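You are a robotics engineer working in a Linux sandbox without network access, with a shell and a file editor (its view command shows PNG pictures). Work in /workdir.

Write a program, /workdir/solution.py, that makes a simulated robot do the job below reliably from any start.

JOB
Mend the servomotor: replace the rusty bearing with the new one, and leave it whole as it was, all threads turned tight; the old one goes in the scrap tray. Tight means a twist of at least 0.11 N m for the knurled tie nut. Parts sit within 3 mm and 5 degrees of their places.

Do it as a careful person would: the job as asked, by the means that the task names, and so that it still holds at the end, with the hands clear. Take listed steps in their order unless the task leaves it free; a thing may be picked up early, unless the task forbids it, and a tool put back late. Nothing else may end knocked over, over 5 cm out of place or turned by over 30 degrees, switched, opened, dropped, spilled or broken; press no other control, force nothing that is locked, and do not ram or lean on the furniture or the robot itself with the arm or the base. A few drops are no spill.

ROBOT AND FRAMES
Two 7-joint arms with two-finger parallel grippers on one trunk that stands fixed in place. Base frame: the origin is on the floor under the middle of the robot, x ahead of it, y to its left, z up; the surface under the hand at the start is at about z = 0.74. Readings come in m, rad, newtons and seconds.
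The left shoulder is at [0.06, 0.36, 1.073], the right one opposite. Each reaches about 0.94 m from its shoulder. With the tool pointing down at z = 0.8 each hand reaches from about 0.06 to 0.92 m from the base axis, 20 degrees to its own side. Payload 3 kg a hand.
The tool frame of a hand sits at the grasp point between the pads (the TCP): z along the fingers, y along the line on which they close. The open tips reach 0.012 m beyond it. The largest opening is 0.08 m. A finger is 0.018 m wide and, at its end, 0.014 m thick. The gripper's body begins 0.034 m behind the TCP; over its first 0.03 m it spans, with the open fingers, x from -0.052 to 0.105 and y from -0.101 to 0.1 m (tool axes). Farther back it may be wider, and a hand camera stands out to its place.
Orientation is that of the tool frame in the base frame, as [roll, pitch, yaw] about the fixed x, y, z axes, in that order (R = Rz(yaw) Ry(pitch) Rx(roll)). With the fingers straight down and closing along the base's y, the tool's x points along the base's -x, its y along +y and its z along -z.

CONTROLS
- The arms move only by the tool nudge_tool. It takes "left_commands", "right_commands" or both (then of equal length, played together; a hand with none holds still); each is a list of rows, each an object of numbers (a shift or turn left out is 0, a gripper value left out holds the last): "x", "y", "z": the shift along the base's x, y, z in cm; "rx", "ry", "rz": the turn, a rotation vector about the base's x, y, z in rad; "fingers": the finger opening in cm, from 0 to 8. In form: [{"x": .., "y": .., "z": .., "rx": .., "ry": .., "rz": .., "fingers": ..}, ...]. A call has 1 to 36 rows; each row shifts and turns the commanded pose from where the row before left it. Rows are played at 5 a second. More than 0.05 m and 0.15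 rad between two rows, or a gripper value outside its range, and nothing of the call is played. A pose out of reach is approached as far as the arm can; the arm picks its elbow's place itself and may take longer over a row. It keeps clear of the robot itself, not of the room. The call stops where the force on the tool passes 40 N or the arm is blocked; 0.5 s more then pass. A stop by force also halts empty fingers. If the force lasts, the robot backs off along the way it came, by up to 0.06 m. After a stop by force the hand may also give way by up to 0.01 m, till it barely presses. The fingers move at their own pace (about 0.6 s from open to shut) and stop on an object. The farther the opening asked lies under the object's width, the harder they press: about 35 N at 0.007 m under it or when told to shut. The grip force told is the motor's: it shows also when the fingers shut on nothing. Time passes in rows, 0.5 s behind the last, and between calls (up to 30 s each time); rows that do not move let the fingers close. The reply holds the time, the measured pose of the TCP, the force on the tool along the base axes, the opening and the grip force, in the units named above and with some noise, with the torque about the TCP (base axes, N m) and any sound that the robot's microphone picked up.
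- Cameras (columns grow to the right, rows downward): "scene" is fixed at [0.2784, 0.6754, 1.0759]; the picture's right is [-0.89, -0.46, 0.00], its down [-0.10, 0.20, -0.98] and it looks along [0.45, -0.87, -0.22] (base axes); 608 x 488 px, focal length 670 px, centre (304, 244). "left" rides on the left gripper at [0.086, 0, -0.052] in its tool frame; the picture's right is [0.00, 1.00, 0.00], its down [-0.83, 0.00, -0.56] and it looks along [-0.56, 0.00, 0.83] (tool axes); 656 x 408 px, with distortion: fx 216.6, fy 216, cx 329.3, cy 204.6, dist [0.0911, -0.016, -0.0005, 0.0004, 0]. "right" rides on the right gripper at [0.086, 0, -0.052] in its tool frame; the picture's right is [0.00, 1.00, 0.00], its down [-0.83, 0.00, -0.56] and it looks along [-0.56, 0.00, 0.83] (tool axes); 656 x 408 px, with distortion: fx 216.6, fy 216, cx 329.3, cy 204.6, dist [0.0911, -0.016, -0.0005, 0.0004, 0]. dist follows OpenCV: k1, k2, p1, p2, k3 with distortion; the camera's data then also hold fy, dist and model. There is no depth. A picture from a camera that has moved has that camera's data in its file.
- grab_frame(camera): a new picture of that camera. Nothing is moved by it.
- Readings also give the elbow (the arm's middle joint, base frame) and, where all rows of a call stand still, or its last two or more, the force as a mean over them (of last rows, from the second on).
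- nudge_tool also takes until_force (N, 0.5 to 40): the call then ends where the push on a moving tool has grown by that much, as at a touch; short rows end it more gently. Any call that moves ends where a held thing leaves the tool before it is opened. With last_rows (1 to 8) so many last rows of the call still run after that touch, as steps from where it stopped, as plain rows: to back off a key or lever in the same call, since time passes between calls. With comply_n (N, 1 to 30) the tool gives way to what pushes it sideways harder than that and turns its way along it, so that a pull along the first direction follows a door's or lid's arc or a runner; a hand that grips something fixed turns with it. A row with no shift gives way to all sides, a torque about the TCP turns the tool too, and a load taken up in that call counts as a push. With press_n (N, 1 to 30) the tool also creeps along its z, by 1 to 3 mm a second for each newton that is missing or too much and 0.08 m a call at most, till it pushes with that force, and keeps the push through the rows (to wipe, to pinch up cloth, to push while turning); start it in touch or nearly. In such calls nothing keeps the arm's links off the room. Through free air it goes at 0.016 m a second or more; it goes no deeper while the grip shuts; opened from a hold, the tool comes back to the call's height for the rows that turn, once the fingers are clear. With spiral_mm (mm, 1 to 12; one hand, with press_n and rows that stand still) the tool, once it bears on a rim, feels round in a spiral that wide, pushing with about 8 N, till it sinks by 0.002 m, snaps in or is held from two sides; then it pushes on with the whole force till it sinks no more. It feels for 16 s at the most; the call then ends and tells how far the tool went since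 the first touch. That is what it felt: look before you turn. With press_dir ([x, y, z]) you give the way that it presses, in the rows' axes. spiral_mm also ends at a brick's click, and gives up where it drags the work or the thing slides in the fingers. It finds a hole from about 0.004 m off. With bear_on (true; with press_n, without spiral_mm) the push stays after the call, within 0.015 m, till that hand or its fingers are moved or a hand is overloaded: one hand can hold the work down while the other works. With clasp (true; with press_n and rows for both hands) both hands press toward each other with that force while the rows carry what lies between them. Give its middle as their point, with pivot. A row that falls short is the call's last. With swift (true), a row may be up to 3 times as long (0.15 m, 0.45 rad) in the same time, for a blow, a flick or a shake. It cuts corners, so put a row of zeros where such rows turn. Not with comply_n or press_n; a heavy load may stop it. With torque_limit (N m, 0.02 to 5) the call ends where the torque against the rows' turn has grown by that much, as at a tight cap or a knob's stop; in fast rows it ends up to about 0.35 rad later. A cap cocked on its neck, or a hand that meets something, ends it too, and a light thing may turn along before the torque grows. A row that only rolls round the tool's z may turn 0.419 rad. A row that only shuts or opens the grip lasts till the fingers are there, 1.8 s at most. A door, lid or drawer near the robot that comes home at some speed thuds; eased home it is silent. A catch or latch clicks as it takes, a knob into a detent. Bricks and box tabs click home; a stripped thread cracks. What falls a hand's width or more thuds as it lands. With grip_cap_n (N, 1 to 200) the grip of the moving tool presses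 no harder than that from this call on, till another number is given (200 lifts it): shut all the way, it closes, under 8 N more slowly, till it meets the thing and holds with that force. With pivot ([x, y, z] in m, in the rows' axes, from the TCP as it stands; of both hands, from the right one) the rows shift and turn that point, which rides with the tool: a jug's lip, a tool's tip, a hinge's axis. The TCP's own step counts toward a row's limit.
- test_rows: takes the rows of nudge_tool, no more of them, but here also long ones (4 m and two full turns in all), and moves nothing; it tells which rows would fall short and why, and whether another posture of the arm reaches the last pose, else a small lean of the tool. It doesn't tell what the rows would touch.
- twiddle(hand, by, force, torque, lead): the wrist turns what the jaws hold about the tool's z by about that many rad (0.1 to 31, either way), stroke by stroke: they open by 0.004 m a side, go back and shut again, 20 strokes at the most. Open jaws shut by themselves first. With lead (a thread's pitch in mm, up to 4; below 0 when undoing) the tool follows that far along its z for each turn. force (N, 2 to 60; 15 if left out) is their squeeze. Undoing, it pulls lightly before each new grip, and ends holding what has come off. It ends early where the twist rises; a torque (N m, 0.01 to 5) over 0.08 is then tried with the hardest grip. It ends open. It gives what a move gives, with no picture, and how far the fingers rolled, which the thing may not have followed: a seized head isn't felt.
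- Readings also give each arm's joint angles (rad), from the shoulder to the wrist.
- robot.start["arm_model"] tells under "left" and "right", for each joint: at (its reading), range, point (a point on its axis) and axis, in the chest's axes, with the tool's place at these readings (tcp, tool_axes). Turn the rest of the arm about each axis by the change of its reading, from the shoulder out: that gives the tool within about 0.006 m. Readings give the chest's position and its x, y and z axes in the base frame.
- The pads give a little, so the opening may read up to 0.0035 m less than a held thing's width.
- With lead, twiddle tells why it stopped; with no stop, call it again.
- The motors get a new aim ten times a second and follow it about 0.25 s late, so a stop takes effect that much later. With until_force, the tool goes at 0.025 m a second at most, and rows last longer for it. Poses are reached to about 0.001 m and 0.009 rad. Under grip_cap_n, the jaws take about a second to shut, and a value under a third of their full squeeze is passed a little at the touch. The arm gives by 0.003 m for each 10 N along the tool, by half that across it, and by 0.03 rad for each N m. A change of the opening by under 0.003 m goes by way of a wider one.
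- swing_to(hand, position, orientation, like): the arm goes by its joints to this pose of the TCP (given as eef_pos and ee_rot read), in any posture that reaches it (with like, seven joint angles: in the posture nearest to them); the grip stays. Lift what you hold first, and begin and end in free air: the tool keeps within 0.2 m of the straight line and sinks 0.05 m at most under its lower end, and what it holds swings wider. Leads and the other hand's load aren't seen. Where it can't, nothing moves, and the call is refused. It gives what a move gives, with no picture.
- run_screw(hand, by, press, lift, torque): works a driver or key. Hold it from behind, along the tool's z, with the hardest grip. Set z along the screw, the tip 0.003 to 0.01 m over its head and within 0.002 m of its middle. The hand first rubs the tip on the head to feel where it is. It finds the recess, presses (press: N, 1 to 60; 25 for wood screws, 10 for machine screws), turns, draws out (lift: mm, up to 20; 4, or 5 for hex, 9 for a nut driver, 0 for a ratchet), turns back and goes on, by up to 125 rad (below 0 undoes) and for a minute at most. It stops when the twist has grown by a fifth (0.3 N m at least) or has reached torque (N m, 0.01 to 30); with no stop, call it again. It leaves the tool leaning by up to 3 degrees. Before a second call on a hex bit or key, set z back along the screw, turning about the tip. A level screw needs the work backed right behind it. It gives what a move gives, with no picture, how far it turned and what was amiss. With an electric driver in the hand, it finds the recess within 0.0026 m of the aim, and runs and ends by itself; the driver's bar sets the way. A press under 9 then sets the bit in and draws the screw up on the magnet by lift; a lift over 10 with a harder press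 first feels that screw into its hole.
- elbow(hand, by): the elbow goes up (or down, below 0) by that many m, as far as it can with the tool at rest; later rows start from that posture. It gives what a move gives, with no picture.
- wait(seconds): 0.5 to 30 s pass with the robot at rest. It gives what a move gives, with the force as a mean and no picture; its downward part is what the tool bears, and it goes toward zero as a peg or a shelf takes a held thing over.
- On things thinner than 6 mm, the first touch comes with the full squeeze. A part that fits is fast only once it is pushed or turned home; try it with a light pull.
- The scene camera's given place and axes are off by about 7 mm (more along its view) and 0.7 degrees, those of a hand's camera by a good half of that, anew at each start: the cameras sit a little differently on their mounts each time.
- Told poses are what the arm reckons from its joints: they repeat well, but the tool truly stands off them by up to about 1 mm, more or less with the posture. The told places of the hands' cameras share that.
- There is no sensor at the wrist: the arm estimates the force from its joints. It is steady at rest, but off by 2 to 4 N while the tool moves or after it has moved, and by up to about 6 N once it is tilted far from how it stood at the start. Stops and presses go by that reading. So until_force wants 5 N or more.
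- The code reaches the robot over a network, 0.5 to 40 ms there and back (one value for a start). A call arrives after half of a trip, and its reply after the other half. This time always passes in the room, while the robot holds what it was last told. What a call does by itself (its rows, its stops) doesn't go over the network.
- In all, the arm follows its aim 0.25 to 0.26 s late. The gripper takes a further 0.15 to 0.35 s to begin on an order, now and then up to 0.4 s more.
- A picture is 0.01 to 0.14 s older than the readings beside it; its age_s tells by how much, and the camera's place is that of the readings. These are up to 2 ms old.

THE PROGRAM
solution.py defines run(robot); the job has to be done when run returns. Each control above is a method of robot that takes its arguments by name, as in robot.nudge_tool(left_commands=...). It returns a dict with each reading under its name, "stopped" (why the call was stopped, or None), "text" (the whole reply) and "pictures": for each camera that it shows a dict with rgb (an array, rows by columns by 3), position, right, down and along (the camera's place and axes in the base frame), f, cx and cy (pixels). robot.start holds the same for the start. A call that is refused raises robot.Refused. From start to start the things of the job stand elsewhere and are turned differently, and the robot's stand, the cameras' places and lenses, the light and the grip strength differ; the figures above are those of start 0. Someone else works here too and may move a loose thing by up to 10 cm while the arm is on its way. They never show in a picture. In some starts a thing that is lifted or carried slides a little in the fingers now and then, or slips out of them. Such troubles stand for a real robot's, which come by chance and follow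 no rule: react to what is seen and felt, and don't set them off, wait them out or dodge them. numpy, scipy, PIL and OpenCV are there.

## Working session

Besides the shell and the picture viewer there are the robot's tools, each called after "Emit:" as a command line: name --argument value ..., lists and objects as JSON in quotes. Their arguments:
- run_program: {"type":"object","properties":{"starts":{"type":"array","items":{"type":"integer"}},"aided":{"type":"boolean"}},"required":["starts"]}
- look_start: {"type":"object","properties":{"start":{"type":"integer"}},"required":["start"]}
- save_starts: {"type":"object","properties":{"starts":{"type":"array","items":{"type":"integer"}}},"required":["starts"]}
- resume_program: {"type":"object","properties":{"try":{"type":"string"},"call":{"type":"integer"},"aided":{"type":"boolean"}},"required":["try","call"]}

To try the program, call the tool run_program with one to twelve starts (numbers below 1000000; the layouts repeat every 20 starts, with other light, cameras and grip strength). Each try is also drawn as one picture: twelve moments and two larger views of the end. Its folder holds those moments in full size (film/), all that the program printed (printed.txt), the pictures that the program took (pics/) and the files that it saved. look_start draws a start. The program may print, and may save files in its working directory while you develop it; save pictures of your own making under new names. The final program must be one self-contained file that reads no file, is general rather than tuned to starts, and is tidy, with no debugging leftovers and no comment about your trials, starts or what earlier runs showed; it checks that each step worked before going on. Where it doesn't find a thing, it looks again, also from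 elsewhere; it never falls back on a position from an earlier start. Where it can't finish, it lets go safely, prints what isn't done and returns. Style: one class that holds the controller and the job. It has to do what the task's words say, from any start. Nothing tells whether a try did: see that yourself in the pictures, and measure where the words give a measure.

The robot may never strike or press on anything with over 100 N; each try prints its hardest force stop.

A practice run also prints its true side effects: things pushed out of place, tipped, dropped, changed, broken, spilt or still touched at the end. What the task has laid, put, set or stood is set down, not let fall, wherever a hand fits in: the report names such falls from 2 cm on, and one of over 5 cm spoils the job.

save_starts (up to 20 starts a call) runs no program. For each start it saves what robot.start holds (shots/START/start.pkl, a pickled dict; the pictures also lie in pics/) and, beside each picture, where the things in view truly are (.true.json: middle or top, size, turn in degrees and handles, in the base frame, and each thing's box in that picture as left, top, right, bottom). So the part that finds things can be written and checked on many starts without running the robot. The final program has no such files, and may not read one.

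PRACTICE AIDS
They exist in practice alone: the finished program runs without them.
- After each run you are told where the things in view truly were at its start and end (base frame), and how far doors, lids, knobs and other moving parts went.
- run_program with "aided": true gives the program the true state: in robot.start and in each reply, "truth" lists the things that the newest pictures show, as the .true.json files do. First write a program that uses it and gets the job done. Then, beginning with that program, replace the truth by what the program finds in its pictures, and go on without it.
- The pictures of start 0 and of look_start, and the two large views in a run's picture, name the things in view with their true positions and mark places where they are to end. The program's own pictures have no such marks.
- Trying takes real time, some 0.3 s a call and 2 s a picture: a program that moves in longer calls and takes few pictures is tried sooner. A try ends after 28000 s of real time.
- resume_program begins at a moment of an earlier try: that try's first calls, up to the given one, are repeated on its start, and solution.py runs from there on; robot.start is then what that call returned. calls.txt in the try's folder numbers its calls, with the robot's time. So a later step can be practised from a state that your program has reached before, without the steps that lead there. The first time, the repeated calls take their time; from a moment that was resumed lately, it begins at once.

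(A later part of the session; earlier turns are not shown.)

```bash
cd /workdir; cat dev/p2.py
```

```text
    # ---- Moving a hand

    def call(self, control, **arguments):
        """Runs one control of the robot and notices when the held part is gone."""
        self.state = getattr(self.robot, control)(**arguments)
        name = self.held
        if name and self.read('grip_width') < 0.7 * self.width:
            self.lose(name)
            self.resync()
            raise RuntimeError(f'the {name} slipped out of the fingers')

    def lose(self, name):
        """Notes that a part is no longer where the model has it."""
        self.lost[name], self.held = self.where(name), None
        self.fitted.discard(name)
        self.poses.pop(name, None)

    def resync(self):
        """Takes the measured pose for the commanded one, with the yaw counted the way the wrist is wound."""
        tool = self.tool()
        self.aim[self.hand] = {'position': tool[:3, 3], 'axes': tool[:3, :3], 'pitch': math.atan2(tool[2, 0], -tool[2, 2]),
                               'yaw': wrap(heading(tool), self.side * (self.read('joint angles')[6] - 1.2))}

    def trim(self):
        """Lets the next move make up for what the hand at rest is off its aim."""
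        aim = self.aim[self.hand]
        error = self.tool()[:3, 3] - aim['position']
        aim['position'] = aim['position'] + error * (1.0 if np.linalg.norm(error) > 0.0015 else 0.5)

    def rows_to(self, position, yaw, pitch, pace, hop):
        """The rows that lead from the commanded pose to a new one, which becomes the commanded one."""
        aim = self.aim[self.hand]
        shift, turn, nod, axes = position - aim['position'], yaw - aim['yaw'], pitch - aim['pitch'], aim['axes']
        skew = Rotation.from_matrix(axes @ hand_pose(0, aim['yaw'], aim['pitch'])[:3, :3].T).as_rotvec()
        only_rolls = np.abs([*shift[:2], *skew, pitch, nod]).max() < 1e-6 and abs(shift[2]) < 0.004
        angle = math.hypot(turn, nod) + np.linalg.norm(skew)
        count = max(1, math.ceil(np.linalg.norm(shift) / pace), math.ceil(angle / (0.41 if only_rolls else 0.14)))
        remains = np.linspace(1, 0, count + 1)
        path = position - np.outer(remains, shift)
        if hop:
            level = np.maximum(self.safe_level(path, aim['pitch']), self.safe_level(path, pitch))
            path[1:-1, 2] = np.maximum(path[:, 2], level)[1:-1]
        rows = []
        for left, step in zip(remains[1:], np.diff(path, axis=0)):
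            before, axes = axes, turned(skew * left) @ hand_pose(0, yaw - turn * left, pitch - nod * left)[:3, :3]
            numbers = [*(100 * step), *Rotation.from_matrix(axes @ before.T).as_rotvec()]
            rows.append(dict(zip(('x', 'y', 'z', 'rx', 'ry', 'rz'), map(float, numbers))))
        self.aim[self.hand] = {'position': position, 'axes': axes, 'pitch': pitch, 'yaw': yaw}
        return rows

    def move(self, position=None, yaw=None, pitch=None, pace=0.038, rest=0, hop=False, **options):
        """Moves in a line, or hops over what is in the way. Returns False where a touch that was asked for ended it."""
        aim, tool = self.aim[self.hand], self.tool()
        position = aim['position'] if position is None else np.array(position, float)
        yaw, pitch = aim['yaw'] if yaw is None else yaw, aim['pitch'] if pitch is None else pitch
        if Rotation.from_matrix(tool[:3, :3] @ aim['axes'].T).magnitude() > 0.02:
            self.resync()
        elif np.linalg.norm(tool[:3, 3] - aim['position']) > 0.002:
            aim['position'] = tool[:3, 3]
        rows = self.rows_to(position, yaw, pitch, pace, hop) + [{'z': 0}] * rest
        for first in range(0, len(rows), 36):
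            self.call('nudge_tool', **{f'{self.hand}_commands': rows[first:first + 36]}, **options)
            if self.state['stopped'] and not options:
                self.resync()
                raise RuntimeError(f'the {self.hand} hand was stopped on its way')
            if self.state['stopped'] or 'press_n' in options:
                self.aim[self.hand]['position'] = np.r_[position[:2], self.read('eef_pos')[2]]
            if self.state['stopped']:
                return False
        return True

    def height(self, z, **options):
        return self.move(np.r_[self.aim[self.hand]['position'][:2], z], **options)

    def grip(self, opening, force=200):
        self.call('nudge_tool', **{f'{self.hand}_commands': [{'fingers': min(8.0, 100 * opening)}]}, grip_cap_n=force)
        return self.read('grip_width')

    def rise(self, pitch=0.0, pace=0.038):
        """Goes straight up until the hand is clear of everything on the table, also with this pitch."""
        aim = self.aim[self.hand]
        level = max(self.safe_level(aim['position'][None], lean)[0] for lean in (pitch, aim['pitch']))
        if aim['position'][2] < level - 0.002:
            self.height(level, pace=pace)

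    def travel(self, position, yaw, pitch=0.0):
        """Goes to a pose on a way that is clear of everything on the table."""
        aim = self.aim[self.hand]
        sideways = math.dist(aim['position'][:2], position[:2]) > 0.005
        if sideways or math.hypot(yaw - aim['yaw'], pitch - aim['pitch']) > 0.05:
            level = max(self.safe_level(position[None], lean)[0] for lean in (pitch, aim['pitch']))
            self.rise(pitch)
            self.move((*position[:2], max(level, position[2])), yaw, pitch, hop=True)
        self.move(position, yaw, pitch, rest=2)
        if np.linalg.norm(self.tool()[:3, 3] - position) > 0.01:
            raise RuntimeError(f'the {self.hand} hand does not reach that far')

    def twisted(self):
        """Whether the shoulder has been wound round, as a far lean of the hand can leave it."""
        return abs(self.read('joint angles')[2]) > 1.0

    def withdraw(self):
        """Takes the hand up and aside, and unwinds the arm there."""
        twisted, position = self.twisted(), np.array([0.47, 0.4 * self.side, self.table + 0.27])
        self.travel(position, 0.0)
        if twisted and not self.held:
            self.call('swing_to', hand=self.hand, position=position.tolist(), orientation=[0, math.pi, 0], like=EASY)
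            self.resync()

    def reaches(self, hand, position):
        return math.hypot(position[0] - 0.06, position[1] - (0.36 if hand == 'left' else -0.36)) < REACH

    def use_hand(self, position, wanted):
        """Changes to the wanted hand if it reaches the position, else to the other; the idle one moves aside."""
        other = 'left' if wanted == 'right' else 'right'
        hand = other if self.reaches(other, position) and not self.reaches(wanted, position) else wanted
        if hand != self.hand or self.twisted():
            self.withdraw()
            self.hand = hand

    def wrist_span(self):
        """The lowest and the highest yaw that the wrist can roll to where it is."""
        zero = self.aim[self.hand]['yaw'] - self.side * self.read('joint angles')[6]
        return sorted(zero + self.side * limit for limit in WRIST)

    def look(self):
        picture = self.robot.grab_frame(camera=self.hand)['pictures'][self.hand]
        self.trim()
        return self.make_view(picture)

    # ---- Finding things

    def survey(self, name):
        """Searches for the stand, the board or the tray from high up; what lay on it is taken to have gone along."""
        for x, y in ((0.5, 0.05), (0.5, 0.28), (0.5, -0.12), (0.62, 0.05), (0.4, 0.1)):
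            self.travel(np.array([x, self.side * y, self.table + 0.3]), 0.0)
            pose, quality = self.spot_furniture(self.look(), name)
            if quality > 0.42:
                pose[2, 3] = self.table
                for part in set(self.poses) - set(FURNITURE) if name in self.poses else ():
                    if self.lies_on(part, name):
                        self.poses[part] = pose @ np.linalg.inv(self.poses[name]) @ self.poses[part]
                if name == 'stand' and name in self.poses and abs(wrap(heading(pose) - heading(self.poses[name]))) > math.pi / 2:
                    pose = pose @ placed((0, 0, 0), (0, 0, math.pi))
                self.poses[name] = pose
                return
        raise RuntimeError(f'the {name} is nowhere to be seen')

    def lies_on(self, name, furniture):
        return np.all(np.abs(to_local(self.poses[furniture], self.poses[name][:3, 3])[:2]) < np.array(SHAPES[furniture][0][2:4]) * MM)

    def track(self, view, name):
        """Measures a piece of furniture anew. Returns whether it still stands where it stood."""
        old = self.poses[name]
        pose, quality = self.match([view], name, old, (0.002, 0.002, 0, 0, 0, 0.02))
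        if quality < 0.45:
            start = self.scan([view], self.shape(name), old, grid(0.012, MM), self.things(name))[0]
            pose, quality = max((pose, quality), self.match([view], name, start, (0.002, 0.002, 0, 0, 0, 0.04)), key=lambda fit: fit[1])
        if quality < 0.3:
            self.survey(name)
            return False
        self.poses[name] = pose
        return np.linalg.norm(pose[:3, 3] - old[:3, 3]) < 0.004

    def learn_camera(self):
        """Looks at the whole motor from all round, to learn how the camera of this hand sits."""
        views = []
        for height, yaw in ((0.19, 0.0), (0.135, 1.0), (0.135, -0.5), (0.135, -2.0), (0.18, -3.0)):
            self.move(self.poses['stand'][:3, 3] + UP * height, self.side * yaw, 0.0, rest=2)
            views.append(self.look())
        pose, quality = self.calibrate(views, self.poses['stand'])
        if quality < 0.5:
            self.mount[self.hand] = np.zeros(6)
            raise RuntimeError('the motor is not seen clearly')
        self.poses['stand'] = pose
        return views

    def touch_pulley(self, force):
        """Puts the shut finger tips on the pulley and returns the height of its top."""
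        top = self.poses['stand'][:3, 3] + UP * MOTOR_TOP
        self.travel(top + UP * (TIPS + 0.022), 0.0)
        self.grip(0)
        touched = not self.height(top[2] + TIPS - 0.012, pace=0.002, until_force=force)
        height = self.read('eef_pos')[2] - TIPS - 0.0006
        self.height(self.table + HIGH)
        self.grip(0.08)
        if not touched:
            raise RuntimeError('the pulley is not felt')
        return height

    def set_up(self):
        """Finds the furniture, and brings both cameras and the table's height in line with the arms."""
        self.hand = 'right'
        self.withdraw()
        self.hand = 'left'
        self.grip(0.08)
        self.survey('stand')
        views = self.learn_camera()
        self.table = self.touch_pulley(6) - MOTOR_TOP
        self.poses['stand'] = self.calibrate(views, placed((*self.poses['stand'][:2, 3], self.table), (0, 0, heading(self.poses['stand']))))[0]
        for name in ('board', 'tray'):
            self.survey(name)
        self.poses['new bearing'] = self.poses['board'] @ placed(np.array(SPARE) * MM)
        self.withdraw()
        self.hand = 'right'
        self.grip(0.08)
        self.learn_camera()

    def hover(self, name, pose, across=False):
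        """Takes a picture from over a part: turned for gripping it, or across that, as far as the sight is free."""
        position, yaw, _, width, opening = self.plan_grip(name, pose)
        beside_motor = apart(pose, self.poses['stand']) < 0.16
        position[2] = max(position[2] + 0.035, self.table + beside_motor * (MOTOR_TOP + TIPS + 0.005))
        drawbacks = {}
        for choice, cost in self.easy_yaws(yaw, math.pi / 4):
            sight = np.linspace(to_world(hand_pose(position, choice, 0), CAMERA), pose[:3, 3] + 0.004 * UP, 50)
            hidden = self.clearance(sight, self.things(name)).min() < 0 and not self.on_axis(name, pose)
            drawbacks[choice] = cost + 5 * hidden + self.crowding(name, position, choice, 0, width, opening)
        for turn in (0, math.pi / 2) if across else (0,):
            yaw = min((cost + 1.5 * abs(abs(choice - yaw) - turn), choice) for choice, cost in drawbacks.items())[1]
        if abs(self.read('grip_width') - opening) > 0.003:
            self.grip(opening)
        self.travel(position, yaw)
        return self.look()

    def find(self, name):
        """Ends with a hand over the part and returns its pose."""
        wanted = 'right' if name == 'rusty bearing' else 'left'
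        if name in self.fitted:
            self.use_hand(self.seat(name)[:3, 3], wanted)
            if not self.track(self.hover(name, self.seat(name)), 'stand'):
                raise RuntimeError('the stand has been moved')
            return self.seat(name)
        if name in self.poses:
            pose = self.poses[name]
            self.use_hand(pose[:3, 3], wanted)
            view = self.hover(name, pose)
            start = self.scan([view], SHAPES[name], pose, grid(0.004, 0.0005), self.things(name))[0]
            seen, score = self.match([view], name, start, (0.002, 0.002, 0, 0, 0, 0.05))
            if score > 0.6:
                self.poses[name] = seen
                return seen
            self.lose(name)
        return self.search(name, wanted)

    def examine(self, name, pose):
        """Looks at a likely match from two sides close by. Returns the pose that suits both pictures, and its score."""
        views, guesses = [], [pose]
        for across in (True, False):
            views.append(self.hover(name, pose, across))
            matches = self.spot_part(views[-1], name, guesses[0][:3, 3]) + [self.spot_on_motor(views[-1], name)]
            guesses += [guess for guess, _ in matches if apart(guess, guesses[0]) < 0.02]
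            pose, score = best(self.match(views, name, guess, LEVEL if across else FREE) for guess in guesses)
            if score < 0.3:
                return pose, score
        leaning, leaning_score = self.spot_leaning(views, name, pose)
        pose, score = best([(pose, score), (leaning, leaning_score - 0.07)])
        if name != 'cap' and apart(pose, self.seat(name)) < 0.002:
            pose = placed(pose[:3, 3])
        if name == 'pulley':
            pose = self.teeth_up(views[0], pose)
        elif name == 'cap':
            quarters = round((heading(self.lost[name]) - heading(pose)) / (math.pi / 2))
            pose = pose @ placed(0, (0, 0, quarters * math.pi / 2))
        elif name in RINGS and pose[:3, 2] @ (-0.4, 0, 1) < 0:
            pose = pose @ OVER
        score *= min(self.novelty(view, name, pose) for view in views)
        expected = math.dist(pose[:3, 3], self.lost[name][:3, 3]) < 0.015
        return pose, score + 0.07 * expected - 0.15 * sum(apart(pose, doubt) < 0.01 for doubt in self.doubts)

    def sightings(self, name, wanted):
        """Yields the matches for a lost part, view by view, from where it was last seen outward."""
        last = self.lost[name]
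        if last[2, 3] < self.table + 0.04:
            yield [(last, 1.0)]
        first = np.array([min(last[0, 3], self.back() - 0.05), last[1, 3]])
        stations = [np.array([x, y]) for x in (0.48, 0.66) for y in (-0.4, -0.22, -0.05, 0.12, 0.29, 0.46)]
        stations.sort(key=lambda station: math.dist(station, first))
        for station, yaw in [(first, 0.0), (first, -1.6), *((station, 0.0) for station in stations),
                             *((station, -1.6) for station in stations[:5])]:
            self.use_hand(station, wanted)
            self.travel(np.r_[station, self.table + 0.17], self.side * yaw)
            self.grip(0.08)
            view = self.look()
            matches = self.spot_part(view, name, last[:3, 3])[:3] + [self.spot_on_motor(view, name)]
            yield sorted(matches, key=lambda match: -match[1])

    def examinations(self, name, wanted):
        """Adds up what speaks for each place, and yields a close look at those where the part is likely to be."""
        clues = []
        for matches in self.sightings(name, wanted):
            clues += [(guess, score - 0.3) for guess, score in matches if score > 0.3]
            for guess, _ in matches:
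                weight = sum(share for place, share in clues if apart(place, guess) < 0.015)
                if weight > 0.25 and any(self.reaches(hand, guess[:3, 3]) for hand in self.mount):
                    self.use_hand(guess[:3, 3], wanted)
                    yield self.examine(name, guess)
                    clues.append((guess, -weight - 0.3))

    def search(self, name, wanted):
        """Looks for a lost part until it is clearly seen, or else takes the best fair match."""
        matches = []
        for match in self.examinations(name, wanted):
            matches.append(match)
            if match[1] > 0.6:
                break
        pose, score = best(matches)
        if score < 0.5:
            raise RuntimeError(f'the {name} is nowhere to be seen')
        self.use_hand(pose[:3, 3], wanted)
        self.poses[name] = pose
        del self.lost[name]
        return pose
```

```bash
cd /workdir; cat dev/p3.py
```

```text
    # ---- Taking and placing parts

    def crowding(self, name, position, yaw, pitch, width, opening):
        """How close the hand comes to other things in a pose; 0 with room to spare."""
        hand = [(hand_shape(width, opening), hand_pose(position, yaw, pitch))]
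        points = rim_points(hand)
        lowest = points[:, 2].min()
        things = [([box for box in boxes if tilt(pose) > 0.1 or pose[2, 3] + box[6] * MM > lowest], pose)
                  for boxes, pose in self.things(name) if math.dist(pose[:2, 3], position[:2]) < 0.35]
        gaps = np.r_[self.clearance(points, things), self.clearance(rim_points(things), hand)]
        behind = np.max(points[:, 0] - 0.35 * (points[:, 2] - self.table)) - self.back()
        return 0.3 * np.sum(np.clip(1 - gaps / 0.008, 0, None) ** 4) + 50 * max(0, behind)

    def easy_yaws(self, first, period):
        """The yaws that the wrist can take in steps from the first, each with a small cost for its awkwardness."""
        yaws = [wrap(first + turn, -1.3 * self.side) for turn in np.arange(0, 2 * math.pi - 0.01, period)]
        return [(yaw, 0.02 * (yaw + 0.2 * self.side) ** 2) for yaw in yaws if abs(yaw + 1.3 * self.side) < 2.4]

    @staticmethod
    def openings(width):
        """The openings for a part of this width, each with a cost for being narrow."""
        return [(width + 0.013, 0.0), (width + 0.007, 0.5)]

    def on_axis(self, name, pose):
        """Whether a part in this pose is upright on its own shaft or stud."""
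        return np.linalg.norm(pose[:2, 3] - self.seat(name)[:2, 3]) < 0.003 and tilt(pose) < 0.3

    def grips(self, name, pose):
        """Yields the ways to grip a part, each after its cost: the regrips that it takes and how unsure it is."""
        (radius, height), axis, lying = self.extent(name), pose[:3, 2], abs(pose[2, 2]) < 0.6
        first = heading(pose) if name == 'cap' and not lying else math.atan2(axis[1], axis[0])
        middle = pose[:3, 3] + (0 if lying else GRIPS[name] * MM * UP)
        for yaw, yaw_cost in self.easy_yaws(first, math.pi / 2 if name == 'cap' else math.pi / 18):
            ahead, aside, _ = turned(yaw * UP).T
            by_ends = abs(axis @ aside) > 0.7
            width = 2 * (height if by_ends else radius)
            floor = self.floor(middle + np.outer((1, -1), aside) * (width / 2 + 0.003)).max()
            steep = [STEEP] if math.cos(yaw) < -0.5 and floor < self.table + 0.05 else []
            for pitch, offset in itertools.product([0.0, 0.35, -0.35, 0.55, -0.55, *steep], (0, 1, -1)):
                lean = math.pi if by_ends else abs(wrap(pitch - math.atan2(axis @ ahead, axis[2])))
                cost = yaw_cost + 100 * (by_ends - abs(axis @ aside)) ** 2 + abs(pitch) ** 0.25
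                cost += 2 * sum(lean > limit for limit in (UPRIGHT, math.pi / 4, 3 * math.pi / 4))
                cost += 2 * (offset != lying * round(axis @ ahead))
                cost += sum(4 * math.exp(-4 * (wrap(yaw - old_yaw, 0, math.pi) ** 2 + (pitch - old_pitch) ** 2))
                            for old_yaw, old_pitch in self.tried)
                position = middle + 0.005 * offset * ahead
                if not self.on_axis(name, pose):
                    position[2] = max(position[2], floor + depth_of_tips(pitch) + MM)
                    cost += 2000 * max(0, position[2] - pose[2, 3] - GRIPS[name] * MM - 0.004)
                for opening, opening_cost in self.openings(width):
                    yield cost + opening_cost, position, yaw, pitch, width, opening

    def plan_grip(self, name, pose):
        """The best grip that has room: position, yaw, pitch, the width of the part and the opening."""
        least, choice = math.inf, None
        for cost, *grip in sorted(self.grips(name, pose), key=lambda option: option[0]):
            if cost >= least:
                break
            cost += self.crowding(name, *grip)
            if cost < least:
                least, choice = cost, grip
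        return choice

    def take_hold(self, name, pose):
        """Notes a part as held; the pads have centred and squared it. One held by its ends counts as lying."""
        self.held, self.grasp, self.width = name, np.linalg.inv(self.tool()) @ pose, self.read('grip_width')
        level = hand_pose(0, 0, math.pi / 2 if abs(self.grasp[1, 2]) > 0.7 else self.lean())
        twist = math.pi / 2 * round(heading(level @ self.grasp) / (math.pi / 2))
        self.grasp = placed(self.grasp[:3, 3] * (1, 0, 1)) @ level.T @ placed(0, (0, 0, twist))
        self.fitted.discard(name)
        self.poses.pop(name, None)
        self.bumps, self.doubts, self.tried = [], [], []

    def lean(self):
        """The pitch of the hand at which the held part would be upright."""
        return math.atan2(self.grasp[0, 2], -self.grasp[2, 2])

    def pick(self, name):
        """Finds a part, grips it and lifts it clear."""
        pose = self.find(name)
        position, yaw, pitch, width, opening = self.plan_grip(name, pose)
        self.tried.append((yaw, pitch))
        if abs(self.read('grip_width') - opening) > 0.003:
            self.grip(opening)
        self.travel(np.r_[position[:2], self.aim[self.hand]['position'][2]], yaw, pitch)
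        if not self.move(position, pace=0.005, until_force=10):
            if self.read('eef_pos')[2] > position[2] + 0.003:
                raise RuntimeError(f'the fingers met something beside the {name}')
            self.height(self.read('eef_pos')[2] + 0.0005)
        for _ in range(3):
            excess = self.grip(0) + PADS - width
            if abs(excess) < 0.003:
                break
            self.grip(opening)
            self.height(self.aim[self.hand]['position'][2] + math.copysign(MM, excess), pace=MM, until_force=8)
        else:
            self.lose(name)
            self.doubts += [pose] if excess < 0 else []
            raise RuntimeError(f'the fingers do not close on the {name}')
        self.take_hold(name, pose)
        z = self.aim[self.hand]['position'][2]
        if not self.height(z + 0.012, pace=0.004, until_force=30 if name == 'pulley' else 15):
            self.held, self.poses[name] = None, pose
            raise RuntimeError(f'the {name} does not come free')
        self.rise(pace=0.015)

    def fetch(self, name, goal):
        """Picks a part up, and sets it down on the mat until it is upright in a hand that reaches the goal."""
        for _ in range(6):
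            self.pick(name)
            if abs(self.lean()) < UPRIGHT and self.reaches(self.hand, goal):
                return
            self.lay_on_mat()
        raise RuntimeError(f'the {name} does not stay upright')

    def hand_position(self, middle, yaw, pitch):
        """Where the tool is when the middle of the held part is at this place."""
        return middle - hand_pose(0, yaw, pitch)[:3, :3] @ self.grasp[:3, 3]

    def plan_release(self, middle, yaws):
        """The yaw, pitch and opening with the most room for letting the held part go at this place."""
        pitch = float(np.clip(wrap(self.lean(), 0, math.pi / 2), -LEAN, LEAN))
        pitch *= abs(pitch) > 0.06
        width, options = self.width + PADS, []
        for (yaw, yaw_cost), (opening, opening_cost) in itertools.product(yaws, self.openings(width)):
            crowding = self.crowding(self.held, self.hand_position(middle, yaw, pitch), yaw, pitch, width, opening)
            options.append((yaw_cost + opening_cost + crowding, yaw, pitch, opening))
        return min(options)[1:]

    def bring(self, furniture, place, clear, yaws):
        """Carries the held part to this clear height over a place on the furniture, looking at both on arrival.

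        Returns where the tool has to go for the middle of the part to be at the place, and the opening to let go with.
        """
        for _ in range(4):
            middle = to_world(self.poses[furniture], place)
            yaw, pitch, opening = self.plan_release(middle, yaws())
            self.travel(self.hand_position(middle, yaw, pitch) + UP * (clear + 0.016), yaw, pitch)
            view = self.look()
            self.see_grasp(view)
            if self.track(view, furniture):
                middle = to_world(self.poses[furniture], place)
                yaw, pitch, opening = self.plan_release(middle, [min(yaws(), key=lambda option: abs(option[0] - yaw))])
                goal = self.hand_position(middle, yaw, pitch)
                self.move(goal + UP * (clear + 0.005), yaw, pitch, pace=0.01)
                return goal, opening
        raise RuntimeError(f'the {furniture} does not stay in place')

    def let_go(self, opening):
        """Opens the fingers and rises a little."""
        name, pose, self.held = self.held, self.where(self.held), None
        self.poses[name] = pose
        self.grip(opening)
        self.height(self.aim[self.hand]['position'][2] + 0.035, pace=0.015, rest=1)

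    def lower(self, goal, opening):
        """Lowers the held part until it or the finger tips touch down, and lets it go."""
        level = max(goal[2], self.floor(goal) + depth_of_tips(self.aim[self.hand]['pitch']))
        if self.height(level + 0.006, pace=0.005, until_force=7):
            self.height(level - 0.006, pace=0.002, until_force=6)
        if self.read('eef_pos')[2] > level + 0.009 and not self.bumps:
            self.bumps.append(([disc(15, -30, 0)], placed(self.where(self.held)[:3, 3])))
            raise RuntimeError(f'something is in the way of the {self.held}')
        self.height(self.read('eef_pos')[2] + 0.0007)
        self.let_go(opening)

    def set_down(self, furniture, spot):
        """Stands the held part on the board or in the tray, and sees that it is there."""
        name, height = self.held, self.extent(self.held)[1]
        place = np.r_[spot, SHAPES[furniture][0][6]] * MM + UP * height
        period = math.pi / 2 if name == 'cap' else math.pi / 18
        self.lower(*self.bring(furniture, place, 0.02, lambda: self.easy_yaws(heading(self.poses[furniture]), period)))
        view = self.look()
        pose = placed(np.r_[self.poses[name][:2, 3], self.table + place[2]], (0, 0, heading(self.poses[name])))
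        start = self.scan([view], SHAPES[name], pose, grid(0.004, 0.0005), self.things(name))[0]
        self.poses[name], score = self.match([view], name, start, (0.002, 0.002, 0, 0, 0, 0.05))
        if score < 0.55:
            raise RuntimeError(f'the {name} is not where it was set down')

    def park(self):
        """Stands the held part on its spot of the board, or on the mat if that is taken or out of reach."""
        name = self.held
        spot = to_world(self.poses['board'], np.r_[PARKING.get(name, (0, 0)), 20] * MM)
        free = self.clearance(spot, self.things(*FURNITURE) + self.bumps) > self.extent(name)[0] + 0.01
        if name in PARKING and free and self.reaches(self.hand, spot) and abs(self.lean()) < UPRIGHT:
            self.set_down('board', PARKING[name])
        else:
            self.lay_on_mat()
            self.find(name)

    def lay_on_mat(self):
        """Sets the held part on the freest patch of mat: as near to upright as it gets, else with its top toward the robot."""
        name, (radius, height) = self.held, self.extent(self.held)
        spots = np.array([(x, y, self.table + 0.005) for x in np.arange(0.42, 0.61, 0.03) for y in np.arange(-0.2, 0.21, 0.025)])
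        room = np.minimum(self.clearance(spots, self.things() + self.bumps), 0.1) - 0.1 * np.abs(spots[:, 1])
        quarters = round(self.lean() / (math.pi / 2))
        middle = np.r_[spots[room.argmax(), :2], self.table + (radius if quarters % 2 else height)]
        yaws = [(-3.0 * self.side * (quarters < 0), 0)] if quarters % 2 else self.easy_yaws(0, math.pi / 6)
        yaw, pitch, opening = self.plan_release(middle, yaws)
        self.travel(self.hand_position(middle, yaw, pitch) + UP * 0.045, yaw, pitch)
        self.see_grasp(self.look())
        self.lower(self.hand_position(middle, yaw, pitch), opening)
        self.lose(name)

    def slip_on(self, name):
        """Brings a part over its shaft or stud and slides it down, feeling for the hole if it meets the tip."""
        self.fetch(name, self.seat(name)[:3, 3])
        place = np.array(SEATS[name]) * MM + UP * THREAD * (name in NUTS)
        clear = (STUD_TOP if name in NUTS else SHAFT_TOP) - place[2] + self.extent(name)[1]
        if name == 'cap':
            twist = heading(hand_pose(0, 0, self.lean()) @ self.grasp)
            yaws = lambda: self.easy_yaws(heading(self.poses['stand']) - twist, math.pi)
        else:
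            yaws = lambda: self.easy_yaws(heading(self.poses['stand']), math.pi / 12)
        goal, opening = self.bring('stand', place, clear, yaws)
        slack = 0.0018 if name in NUTS else {'cap': 0.003, 'pulley': 0.011}.get(name, 0.007)
        for _ in range(3):
            self.height(goal[2] - 0.005, pace=0.003, until_force=7)
            if self.read('eef_pos')[2] < goal[2] + slack:
                return goal, opening
            self.move(press_n=8, spiral_mm=3, press_dir=[0, 0, -1], rest=2)
            self.aim[self.hand]['position'] = self.tool()[:3, 3]
        raise RuntimeError(f'the {name} does not slide on')

    def confirm_seated(self, name):
        """Sees from above that a part is at its place on the motor."""
        view = self.look()
        self.track(view, 'stand')
        pose, score = self.match([view], name, self.seat(name), (0.0003, 0.0003, 0.001))
        if score < 0.5 or pose[2, 3] > self.seat(name)[2, 3] + 0.0025:
            self.lose(name)
            raise RuntimeError(f'the {name} is not seen at its place')
        del self.poses[name]
        self.fitted.add(name)

    # ---- The nuts

    def regrip_nut(self, name, yaw, force):
        """Opens the fingers, winds the wrist to a yaw and grips the nut on its stud again."""
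        self.grip(0.024)
        self.trim()
        self.move(yaw=yaw, pitch=0.0)
        self.trim()
        self.move(self.seat(name)[:3, 3] + UP * 0.011)
        if abs(self.grip(0, force) + PADS - 2 * self.extent(name)[0]) > 0.003:
            self.lose(name)
            raise RuntimeError(f'the {name} is not on its stud')

    def straddle_nut(self, name):
        """Lowers the open fingers round a nut on its stud."""
        self.find(name)
        self.grip(0.024)
        if not self.move(self.seat(name)[:3, 3] + UP * 0.011, pace=0.005, until_force=10):
            raise RuntimeError(f'the fingers met something beside the {name}')

    def unscrew(self, name):
        """Turns a nut stroke by stroke until a light pull lifts it off its stud."""
        self.straddle_nut(name)
        low, high = self.wrist_span()
        for _ in range(15):
            self.regrip_nut(name, low, 200)
            self.height(self.aim[self.hand]['position'][2] + 0.0006, yaw=high)
            self.undone[name] += high - low
            if self.undone[name] > THREAD_TURN:
                z, loose = self.aim[self.hand]['position'][2], shifted(self.seat(name), UP * THREAD)
                if self.height(z + 0.008, pace=0.002, until_force=7):
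                    self.take_hold(name, shifted(loose, UP * 0.008))
                    self.height(self.table + HIGH, pace=0.02)
                    return
                self.height(z)
        raise RuntimeError(f'the {name} does not come off')

    def screw_down(self, name):
        """Runs a nut that stands loose on its stud down to the cap, and turns it tight."""
        low, high = self.wrist_span()
        for stroke in range(27):
            self.regrip_nut(name, high, 12)
            if stroke % 9 < 2:
                self.move(yaw=low, press_n=4)
            else:
                self.height(self.aim[self.hand]['position'][2] - 0.0006, yaw=low)
            if stroke % 9 == 8:
                self.regrip_nut(name, (low + high) / 2, 200)
                self.call('twiddle', hand=self.hand, by=9.0, force=30, torque=0.12, lead=0.8)
                self.resync()
                if 'rose' in str(self.state['stopped']):
                    self.regrip_nut(name, (low + high) / 2 + 0.6, 26)
                    self.move(yaw=(low + high) / 2 - 0.6)
                    return
        raise RuntimeError(f'the {name} does not come tight')

    # ---- The job

    def take_off(self, name):
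        """Takes a part off the motor and parks it."""
        if name not in self.fitted:
            self.find(name)
            if not self.lies_on(name, 'stand'):
                return
        if name in NUTS and self.on_axis(name, self.where(name)):
            self.unscrew(name)
        else:
            self.pick(name)
        self.park()

    def scrap(self, name):
        """Takes a part off the motor and lays it in the tray."""
        beyond_fingers = len(self.tried) > 1 and name in self.poses and self.lies_on(name, 'tray')
        if not beyond_fingers:
            self.fetch(name, self.poses['tray'][:3, 3])
            self.set_down('tray', (0, 0))

    def put_on(self, name):
        """Puts a part on the shaft; the pulley is pushed until it has snapped home."""
        goal, opening = self.slip_on(name)
        if name == 'pulley':
            self.height(goal[2] - 0.008, pace=0.002, until_force=16)
        self.let_go(opening)
        if name == 'pulley' and self.touch_pulley(14) > self.table + MOTOR_TOP + 0.002:
            raise RuntimeError('the pulley is not home')
        self.confirm_seated(name)

    def screw_on(self, name):
        """Puts a nut on its stud and turns it tight."""
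        if name in self.lost:
            self.find(name)
        if self.on_axis(name, self.where(name)):
            self.straddle_nut(name)
        else:
            self.slip_on(name)
            self.poses[name], self.held = self.where(name), None
        self.screw_down(name)
        self.grip(0.024)
        self.height(self.table + HIGH - 0.005, pace=0.015, rest=1)
        self.confirm_seated(name)

    def make_safe(self):
        """After a mishap: rises clear, and puts down what the hand holds."""
        if not self.held:
            self.grip(self.read('grip_width') + 0.008)
        self.rise(pace=0.02)
        if self.held:
            self.park()

    def carry_out(self, step, *arguments):
        """Runs a step, and starts it afresh when one of its checks fails. Returns whether it was done."""
        for attempt in range(TRIES):
            try:
                if attempt:
                    self.make_safe()
                step(*arguments)
                return True
            except (RuntimeError, self.robot.Refused) as trouble:
                print(f'{trouble} at {self.state["time"]:.0f} s')
        return False

    def run(self):
        steps = [('find the motor, the board and the tray', self.set_up),
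                 *((f'take off the {name}', self.take_off, name) for name in ('pulley', *NUTS, 'cap', 'spacer')),
                 ('scrap the rusty bearing', self.scrap, 'rusty bearing'),
                 *((f'put on the {name}', self.put_on, name) for name in ('new bearing', 'spacer', 'cap')),
                 *((f'screw on the {name}', self.screw_on, name) for name in NUTS),
                 ('put on the pulley', self.put_on, 'pulley')]
        while steps and self.carry_out(*steps[0][1:]):
            del steps[0]
        if steps:
            self.carry_out(self.make_safe)
        self.carry_out(self.withdraw)
        print('Not done: ' + '; '.join(step[0] for step in steps) if steps else 'The servomotor is mended.')


def run(robot):
    MotorRepair(robot).run()
```

```bash
cd /workdir; sed -n 283,385p dev/p1.py; echo ------; cat dev/debug.py; echo -----; cat dev/drops.py; echo ----; cat dev/v.py dev/ed.py dev/lg.sh dev/resume.py
```

```text
        image = cv2.GaussianBlur(picture['rgb'].astype(np.float32), (0, 0), 0.8)
        red, green, blue = np.moveaxis(np.log(image + 8), -1, 0)
        colour = np.dstack([red - green, blue - green, np.log(image.mean(2) + 8)])
        if self.hand not in self.mat:
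            greenish = (colour[..., 0] < -0.08) & (colour[..., 1] < 0.05)
            self.mat[self.hand] = np.median(colour[greenish | ~greenish.any()], 0)
        half = self.read('grip_width') / 2 / MM
        fingers = [(0, side * (half + b - 1), a, b, 0, bottom, top) for side in (-1, 1)
                   for a, b, bottom, top in ((10, 9, -12, 13), (13, 15, -45, -8))]
        blockers = [(fingers, self.tool())] + ([(SHAPES[self.held], self.where(self.held))] if self.held else [])
        return {'hand': self.hand, 'image': image, 'colour': colour - self.mat[self.hand], 'blockers': blockers,
                'eye': np.array(picture['position']), 'axes': np.array([picture[k] for k in ('right', 'down', 'along')]),
                'focal': np.array([picture['f'], picture.get('fy', picture['f'])]),
                'centre': np.array([picture['cx'], picture['cy']]), 'dist': picture.get('dist', [0.0] * 5)}

    def camera(self, view, mount=None):
        """Place and axes of the camera, corrected by the way it sits on its mount."""
        mount = self.mount[view['hand']] if mount is None else mount
        return view['eye'] + mount[:3] @ view['axes'], turned(-mount[3:]) @ view['axes']

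    def project(self, view, points, mount=None):
        eye, axes = self.camera(view, mount)
        ray = (points - eye) @ axes.T
        depth = np.maximum(ray[..., 2], MM)
        x, y = np.clip(ray[..., 0] / depth, -1.8, 1.8), np.clip(ray[..., 1] / depth, -1.2, 1.2)
        k1, k2, p1, p2, k3 = view['dist']
        r2 = x * x + y * y
        gain = 1 + r2 * (k1 + r2 * (k2 + r2 * k3))
        bent = np.stack([x * gain + 2 * p1 * x * y + p2 * (r2 + 2 * x * x),
                         y * gain + 2 * p2 * x * y + p1 * (r2 + 2 * y * y)], -1)
        return view['centre'] + view['focal'] * bent

    def visible(self, view, points, things):
        """Which points lie in the picture and are hidden neither by these things nor by the hand."""
        pixels = self.project(view, points)
        seen = np.all((pixels > 3) & (pixels < np.array(view['image'].shape[1::-1]) - 4), 1)
        sides = circle(24)
        normals = np.r_[np.c_[sides, np.zeros(24)], [UP, -UP]]
        eye = self.camera(view)[0]
        for boxes, pose in [*things, *view['blockers']]:
            start, end = to_local(pose, points) / MM, to_local(pose, eye) / MM
            height, rate = start @ normals.T, (end - start) @ normals.T + 1e-9
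            for x, y, a, b, r, bottom, top in boxes:
                if top > bottom:
                    limit = np.r_[sides @ (x, y) + abs(sides) @ (a - r, b - r) + r, top, -bottom] - 0.2
                    crossing = (limit - height) / rate
                    seen &= np.where(rate < 0, crossing, 0).max(1) >= np.where(rate > 0, crossing, 1).min(1)
        return seen

    def outline(self, view, boxes, pose, others):
        """Visible points on the edges of a shape: in its own frame, in the picture, and the edges' normals there."""
        eye = to_local(pose, self.camera(view)[0]) / MM
        points, tangents = [], []
        for box in boxes:
            x, y, a, _, r, bottom, top = box
            points.append(rims(box)[0])
            tangents.append(rims(box)[1])
            distance = math.hypot(eye[0] - x, eye[1] - y)
            if a == r and top - bottom > 3 and distance > 1.5 * r:
                z = np.arange(bottom + 1, top, 2.0)[:, None]
                for side in (-1, 1):
                    angle = math.atan2(eye[1] - y, eye[0] - x) + side * math.acos(r / distance)
                    points.append(z * UP + (x + r * math.cos(angle), y + r * math.sin(angle), 0))
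                    tangents.append(0 * z + UP)
        points, tangents = np.concatenate(points) * MM, np.concatenate(tangents)
        seen = self.visible(view, to_world(pose, points), [(boxes, pose), *others])
        points, tangents = points[seen], tangents[seen]
        pixels = self.project(view, to_world(pose, points))
        step = self.project(view, to_world(pose, points + 1e-4 * tangents)) - pixels
        return points, pixels, step[:, ::-1] * (1, -1) / (np.linalg.norm(step, axis=1, keepdims=True) + 1e-12)

    @staticmethod
    def nearest_edges(view, pixels, normals, reach):
        """For each pixel, the best edge within reach along its normal, and how distinct it is."""
        steps = np.arange(-reach - 1, reach + 1.01, 0.5)
        line = (pixels[:, None] + normals[:, None] * steps[:, None]).astype(np.float32)
        aside = (normals[:, None, ::-1] * (1, -1)).astype(np.float32)
        profile = np.mean([cv2.remap(view['image'], line + k * aside, None, cv2.INTER_LINEAR,
                                     borderMode=cv2.BORDER_REPLICATE) for k in (-1, 0, 1)], 0)
        slope = np.linalg.norm(profile[:, 2:] - profile[:, :-2], axis=2) / (profile.mean((1, 2))[:, None] + 30)
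        before, peak, after = slope[:, :-2], slope[:, 1:-1], slope[:, 2:]
        merit = np.sqrt(peak) * (peak > before) * (peak >= after) * np.exp(-(steps[2:-2] / reach) ** 2)
        best = np.arange(len(pixels)), merit.argmax(1)
        fraction = np.clip((after - before)[best] / ((2 * peak - before - after)[best] + 1e-6), -1, 1)
        shift = steps[2:-2][best[1]] + 0.25 * fraction
        return pixels + normals * shift[:, None], (merit[best] > 0) * np.clip((peak[best] - 0.025) / 0.08, 0, 1)

    def fit(self, views, boxes, start, spread, others=(), axes=np.eye(3), reaches=(4, 3, 2, 2)):
        """Draws a shape onto the edges in the pictures. Returns its pose and the share of its edges that were met.

        spread tells how far it is expected to shift along and turn about the axes; six more numbers free the
        mount of the camera in the same way.
        """
        hand, mount = views[0]['hand'], self.mount[views[0]['hand']]
        spread = np.r_[spread, np.zeros(12 - len(spread))]
        free = (np.eye(12) * spread)[spread > 0]

        def moved(amount):
            change, pose = amount @ free, start.copy()
            pose[:3, 3] += axes @ change[:3]
            pose[:3, :3] = turned(axes @ change[3:6]) @ start[:3, :3]
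            return pose, mount + change[6:]

------


import pickle, traceback, sys
LOG = open('log.txt', 'w')
def log(*a): print(*a, file=LOG, flush=True)
WORD={'stand':'stand','board':'board','tray':'tray','pulley':'pulley','first nut':'nut','second nut':'nut','cap':'cap','spacer':'spacer','rusty bearing':'rusty','new bearing':'new bearing'}
np.set_printoptions(suppress=True)
def brief(p): return f'{(p[:3,3]*1000).round(1)} h={math.degrees(math.atan2(p[1,2],p[0,2])-math.pi/2 if abs(p[2,2])<.5 else heading(p)):.0f} t={math.degrees(tilt(p)):.0f}'
class Debug(MotorRepair):
    n = 0; truth = []
    def call(s, control, **k):
        who = sys._getframe(1)
        while who.f_code.co_name in ('move', 'height', 'grip', 'travel', 'call', 'rise'): who = who.f_back
        try: super().call(control, **k)
        finally:
            L = s.state; T = s.tool()
            extra = [l[:170] for l in L['text'].split('\n') if not l.startswith(('left', 'right', 'chest', 'time', 'truth', 'stop'))]
            nuts = [t for t in L.get('truth') or [] if 'nut' in t['name'] and np.linalg.norm(t['centre'] - T[:3, 3]) < 0.02]
            if nuts: extra.append(f"nut {nuts[0]['yaw']} {nuts[0]['centre'][2]} {nuts[0]['tilt']}"); s.nut = nuts[0]['yaw']
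            if any('crack' in x for x in extra): print('CRACK', L['time'])
            log(f"{who.f_code.co_name} { {a:b for a,b in k.items() if 'commands' not in a} or ''} t={L['time']} p={(T[:3,3]*1000).round(1)} e={((T[:3,3]-s.aim[s.hand]['position'])*1000).round(1)} yaw={math.degrees(heading(T)):.0f} pitch={math.degrees(math.atan2(T[2,0],-T[2,2])):.0f} F={s.read('force')} w={s.read('grip_width')} g={s.read('grasp_force')} q7={s.read('joint angles')[6]} {str(L['stopped'] or '')[:130]} {extra or ''}")
    def look(s):
        tag = sys._getframe(1).f_code.co_name
        r = s.robot.grab_frame(camera=s.hand); pic = dict(r['pictures'][s.hand]); s.trim(); view = s.make_view(pic)
        pic['png'] = cv2.imencode('.png', pic.pop('rgb'))[1]
        s.truth = [t for t in r.get('truth') or [] if 'centre' in t]
        model = {k: getattr(s, k) for k in ('table', 'mount', 'mat', 'poses', 'fitted', 'lost', 'held', 'grasp', 'bumps', 'doubts', 'tried', 'width', 'undone', 'hand')}
        pickle.dump(dict(pic=pic, hand=s.hand, read={k: v for k, v in s.state.items() if k not in ('pictures', 'truth')}, truth=s.truth, model=model), open(f'v{s.n:03d}_{tag}.pkl', 'wb'))
        log(f'LOOK v{s.n:03d}_{tag}'); s.n += 1
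        return view
    def versus(s, name, p):
        c = [t for t in s.truth if WORD[name] in t['name']]
        if not c: return ''
        t = min(c, key=lambda t: np.linalg.norm(t['centre'] - p[:3, 3]))
        return f"err={((p[:3,3]-t['centre'])*1000).round(1)} true yaw={t['yaw']} tilt={t['tilt']}"
    def match(s, view, name, pose, spread, **k):
        p, q = super().match(view, name, pose, spread, **k); who = sys._getframe(1).f_code.co_name
        if who == '<genexpr>': who = sys._getframe(2).f_code.co_name
        if who == 'best': who = sys._getframe(3).f_code.co_name
        if who not in ('spot_part', 'spot_leaning') and (who != 'spot_on_motor' or q > .4): log(f'   MATCH {who} {name} q={q:.2f}', brief(p), s.versus(name, p))
        return p, q
    def spot_part(s, view, name, near):
        r = super().spot_part(view, name, near)
        for p, q in r[:3]: log(f'   SPOT {name} q={q:.2f}', brief(p), s.versus(name, p))
        return r
    def spot_furniture(s, view, name):
        p, q = super().spot_furniture(view, name); log(f'   FURN {name} q={q:.2f}', p is not None and (brief(p), s.versus(name, p))); return p, q
    def calibrate(s, views, pose):
        p, q = super().calibrate(views, pose); log(f'   CAL q={q:.2f}', brief(p), s.versus('stand', p), (s.mount[s.hand]*1000).round(1)); return p, q
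    def see_grasp(s, view):
        old, lean = s.grasp.copy(), s.lean(); super().see_grasp(view); d = (s.grasp - old)[2, 3]*1000
        log(f'   GRASP {s.held} {(s.grasp[:3,3]*1000).round(1)} slid={d:.1f} lean={math.degrees(s.lean()):.0f}', s.versus(s.held, s.where(s.held)))
        if abs(d) > 1.6 or abs(s.lean() - lean) > 0.06: print(f'slid {s.held} {d:.1f} {math.degrees(s.lean() - lean):.0f}')
    def plan_grip(s, name, pose):
        r = super().plan_grip(name, pose); log(f'   PLAN {name}', (r[0]*1000).round(1), np.degrees(r[1:3]).round(), round(r[4], 3), 'crowd', round(s.crowding(name, *r), 2)); return r
    def search(s, name, wanted):
        log('## search', name); r = super().search(name, wanted); log('## FOUND', name, brief(r), s.versus(name, r)); return r
    def examine(s, name, pose):
        p, q = super().examine(name, pose); log(f'## EXAM {name} q={q:.2f}', brief(p), s.versus(name, p)); return p, q
    nut = None
    def screw_down(s, name):
        first = s.nut; super().screw_down(name)
        if first is not None: print('beyond', wrap(first - s.nut, 0, 360), end='; ')
    def carry_out(s, step, *a):
        log('## STEP', step.__name__, *a)
        def logged(*a):
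            try: step(*a)
            except (RuntimeError, s.robot.Refused) as e: log('## TROUBLE', e); raise
        return super().carry_out(logged, *a)

def run(robot):
    job = Debug(robot)
    try: job.run()
    except Exception: print(traceback.format_exc()[-900:])
    print('t', job.state['time'], 'looks', job.n)
-----


import random
class Dropper(Debug):
    """Practice only: lets the held part fall at a random row of a carry."""
    chance = 0.45; drops = 0; armed = False; most = 6
    def take_hold(s, name, pose):
        super().take_hold(name, pose)
        if not hasattr(s, 'rng'): s.rng = random.Random(int(s.robot.start['pictures']['scene']['rgb'].sum()) + SEED)
        s.armed = s.drops < s.most and s.rng.random() < s.chance * (0.3 if s.last == name else 1)
        s.fuse = s.rng.randint(1, 13); s.last = name
    last = None
    def call(s, control, **k):
        key = f'{s.hand}_commands'
        if s.armed and s.held and control == 'nudge_tool' and len(k) == 1:
            rows = k[key]; moving = [r for r in rows if 'x' in r]
            if s.fuse < len(moving):
                rows = [dict(r) for r in rows[:s.fuse + 3]]; rows[max(0, s.fuse - 1)]['fingers'] = min(8, 100 * s.read('grip_width') + 1.0)
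                s.armed = False; s.drops += 1; log('## DROP', s.held, s.fuse)
                s.robot.nudge_tool(**{key: rows})
                return super().call(control, **{key: [{'fingers': 0}]})
            s.fuse -= len(moving)
        super().call(control, **k)

SEED = 3
def run(robot):
    import builtins
    real = builtins.print
    def quiet(*a, **k):
        if 'file' in k or not str(a[0]).startswith(('slid', 'beyond')) and 'slipped' not in str(a[0]): real(*a, **k)
    globals()['print'] = quiet
    job = Dropper(robot)
    try: job.run()
    except Exception: print(traceback.format_exc()[-900:])
    print('t', job.state['time'], 'looks', job.n, 'drops', job.drops)
----
# helpers on saved views of debug runs
import pickle,glob,sys,os
src=''.join(open(f'/workdir/dev/{p}.py').read() for p in ('p1','p2','p3'))
exec(src)
WORD={'stand':'stand','board':'board','tray':'tray','pulley':'pulley','first nut':'nut','second nut':'nut','cap':'cap','spacer':'spacer','rusty bearing':'rusty','new bearing':'new bearing'}
class R:
    class Refused(Exception): pass
def load(run,k):
    f=glob.glob(f'/workdir/runs/{run}/v{k:03d}_*.pkl')[0]; d=pickle.load(open(f,'rb'))
    r=R(); r.start=d['read']; s=MotorRepair(r); s.__dict__.update(d['model']); s.hand=d['hand']
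    pic=dict(d['pic']); pic['rgb']=cv2.imdecode(pic['png'],1)
    v=s.make_view(pic); v['rgb']=pic['rgb']; s.truth=d['truth']; s.tag=os.path.basename(f)[:-4]
    return s,v
def truth(s,name,near):
    c=[t for t in s.truth if WORD[name] in t['name']]
    return min(c,key=lambda t:np.linalg.norm(t['centre']-near)) if c else None
def brief(p): return f'{(p[:3,3]*1000).round(1)} axis={p[:3,2].round(2)}'
def crop(s,v,name,poses,centre,half=40,scale=5):
    c=np.clip(np.rint(s.project(v,np.array(centre))).astype(int),0,(655,407))
    im=cv2.copyMakeBorder(v['rgb'],half,half,half,half,0)[c[1]:c[1]+2*half,c[0]:c[0]+2*half]
    im=cv2.resize(im,None,fx=scale,fy=scale,interpolation=cv2.INTER_CUBIC)
    for p,col in zip(poses,((255,0,0),(0,0,255),(255,255,0))):
        for q in s.outline(v,SHAPES[name],p,[])[1]: cv2.circle(im,tuple(np.rint((q-c+half+.5)*scale-.5).astype(int)),1,col,-1)
    return im
def save(ims,cols,f):
    while len(ims)%cols: ims.append(0*ims[0])
    cv2.imwrite(f,np.vstack([np.hstack(ims[i:i+cols]) for i in range(0,len(ims),cols)])[...,::-1])
def sub(f,a,b):
    t=open(f).read(); assert t.count(a)==1,(f,a[:60],t.count(a)); open(f,'w').write(t.replace(a,b))
def swap(f,first,nxt,new):
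    """replaces from 'def first(' up to 'def nxt(' (or a marker, or the end)"""
    t=open(f).read(); i=t.index(f'    def {first}(')
    j=len(t) if nxt is None else t.index(nxt if nxt.startswith(' ') else f'    def {nxt}(',i)
    open(f,'w').write(t[:i]+new+t[j:])
p1,p2,p3,dbg='/workdir/dev/p1.py','/workdir/dev/p2.py','/workdir/dev/p3.py','/workdir/dev/debug.py'
#!/bin/sh
# lg.sh RUN ranges
sed -n "$2" /workdir/runs/$1/log.txt | sed "s/grip_cap_n/cap/; s/ g=[-0-9.]*//; s/'until_force': //; s/{'cap': 200} //; s/stopped in row \([0-9]*\) ([a-z]* hand): /STOP\1 /; s/the force on the tool changed by as much as was asked.*one/touch/; s/true //; s/  */ /g" | cut -c1-${3:-190}
# usage: resume.py RUNDIR VIEWNUMBER snippetfile  -> writes solution.py, prints the call to resume at
import sys,glob,pickle,base64
run,k,snip=sys.argv[1],int(sys.argv[2]),sys.argv[3]
d=pickle.load(open(glob.glob(f'runs/{run}/v{k:03d}_*.pkl')[0],'rb')); m=d['model']; m['hand']=d['hand']
grabs=[int(l.split()[0]) for l in open(f'runs/{run}/calls.txt') if 'grab_frame' in l]
src=''.join(open(f'dev/{p}.py').read() for p in ('p1','p2','p3','debug'))
body=''.join('        '+l for l in open(snip))
src+=f'''
import base64
def run(robot):
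    s = Debug(robot); s.__dict__.update(pickle.loads(base64.b64decode({base64.b64encode(pickle.dumps(m))!r})))
    try:
{body}
    except Exception: print(traceback.format_exc()[-900:])
    print('t', s.state['time'], 'looks', s.n)
'''
open('solution.py','w').write(src); compile(src,'s','exec'); print('call',grabs[k]-1,'held',m['held'])
```

```bash
cd /workdir; ls runs/025_start34 | head -80; cat runs/025_start34/printed.txt | head -60
```

```text
calls.txt
film
film.png
log.txt
pics
printed.txt
solution.py
v000_survey.pkl
v001_learn_camera.pkl
v002_learn_camera.pkl
v003_learn_camera.pkl
v004_learn_camera.pkl
v005_learn_camera.pkl
v006_survey.pkl
v007_survey.pkl
v008_learn_camera.pkl
v009_learn_camera.pkl
v010_learn_camera.pkl
v011_learn_camera.pkl
v012_learn_camera.pkl
v013_hover.pkl
v014_bring.pkl
v015_set_down.pkl
v016_hover.pkl
v017_bring.pkl
v018_set_down.pkl
v019_hover.pkl
v020_bring.pkl
v021_set_down.pkl
v022_hover.pkl
v023_bring.pkl
v024_lay_on_mat.pkl
v025_hover.pkl
v026_hover.pkl
v027_hover.pkl
v028_hover.pkl
v029_bring.pkl
v030_set_down.pkl
v031_hover.pkl
v032_bring.pkl
v033_set_down.pkl
v034_hover.pkl
v035_bring.pkl
v036_confirm_seated.pkl
v037_hover.pkl
v038_bring.pkl
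v039_confirm_seated.pkl
v040_hover.pkl
v041_bring.pkl
v042_confirm_seated.pkl
v043_hover.pkl
v044_bring.pkl
v045_confirm_seated.pkl
v046_hover.pkl
v047_bring.pkl
v048_confirm_seated.pkl
v049_hover.pkl
v050_hover.pkl
v051_sightings.pkl
v052_hover.pkl
v053_hover.pkl
v054_bring.pkl
v055_confirm_seated.pkl
something is in the way of the cap at 313 s
beyond 28.0; beyond 25.0; The servomotor is mended.
t 784.7 looks 56
```

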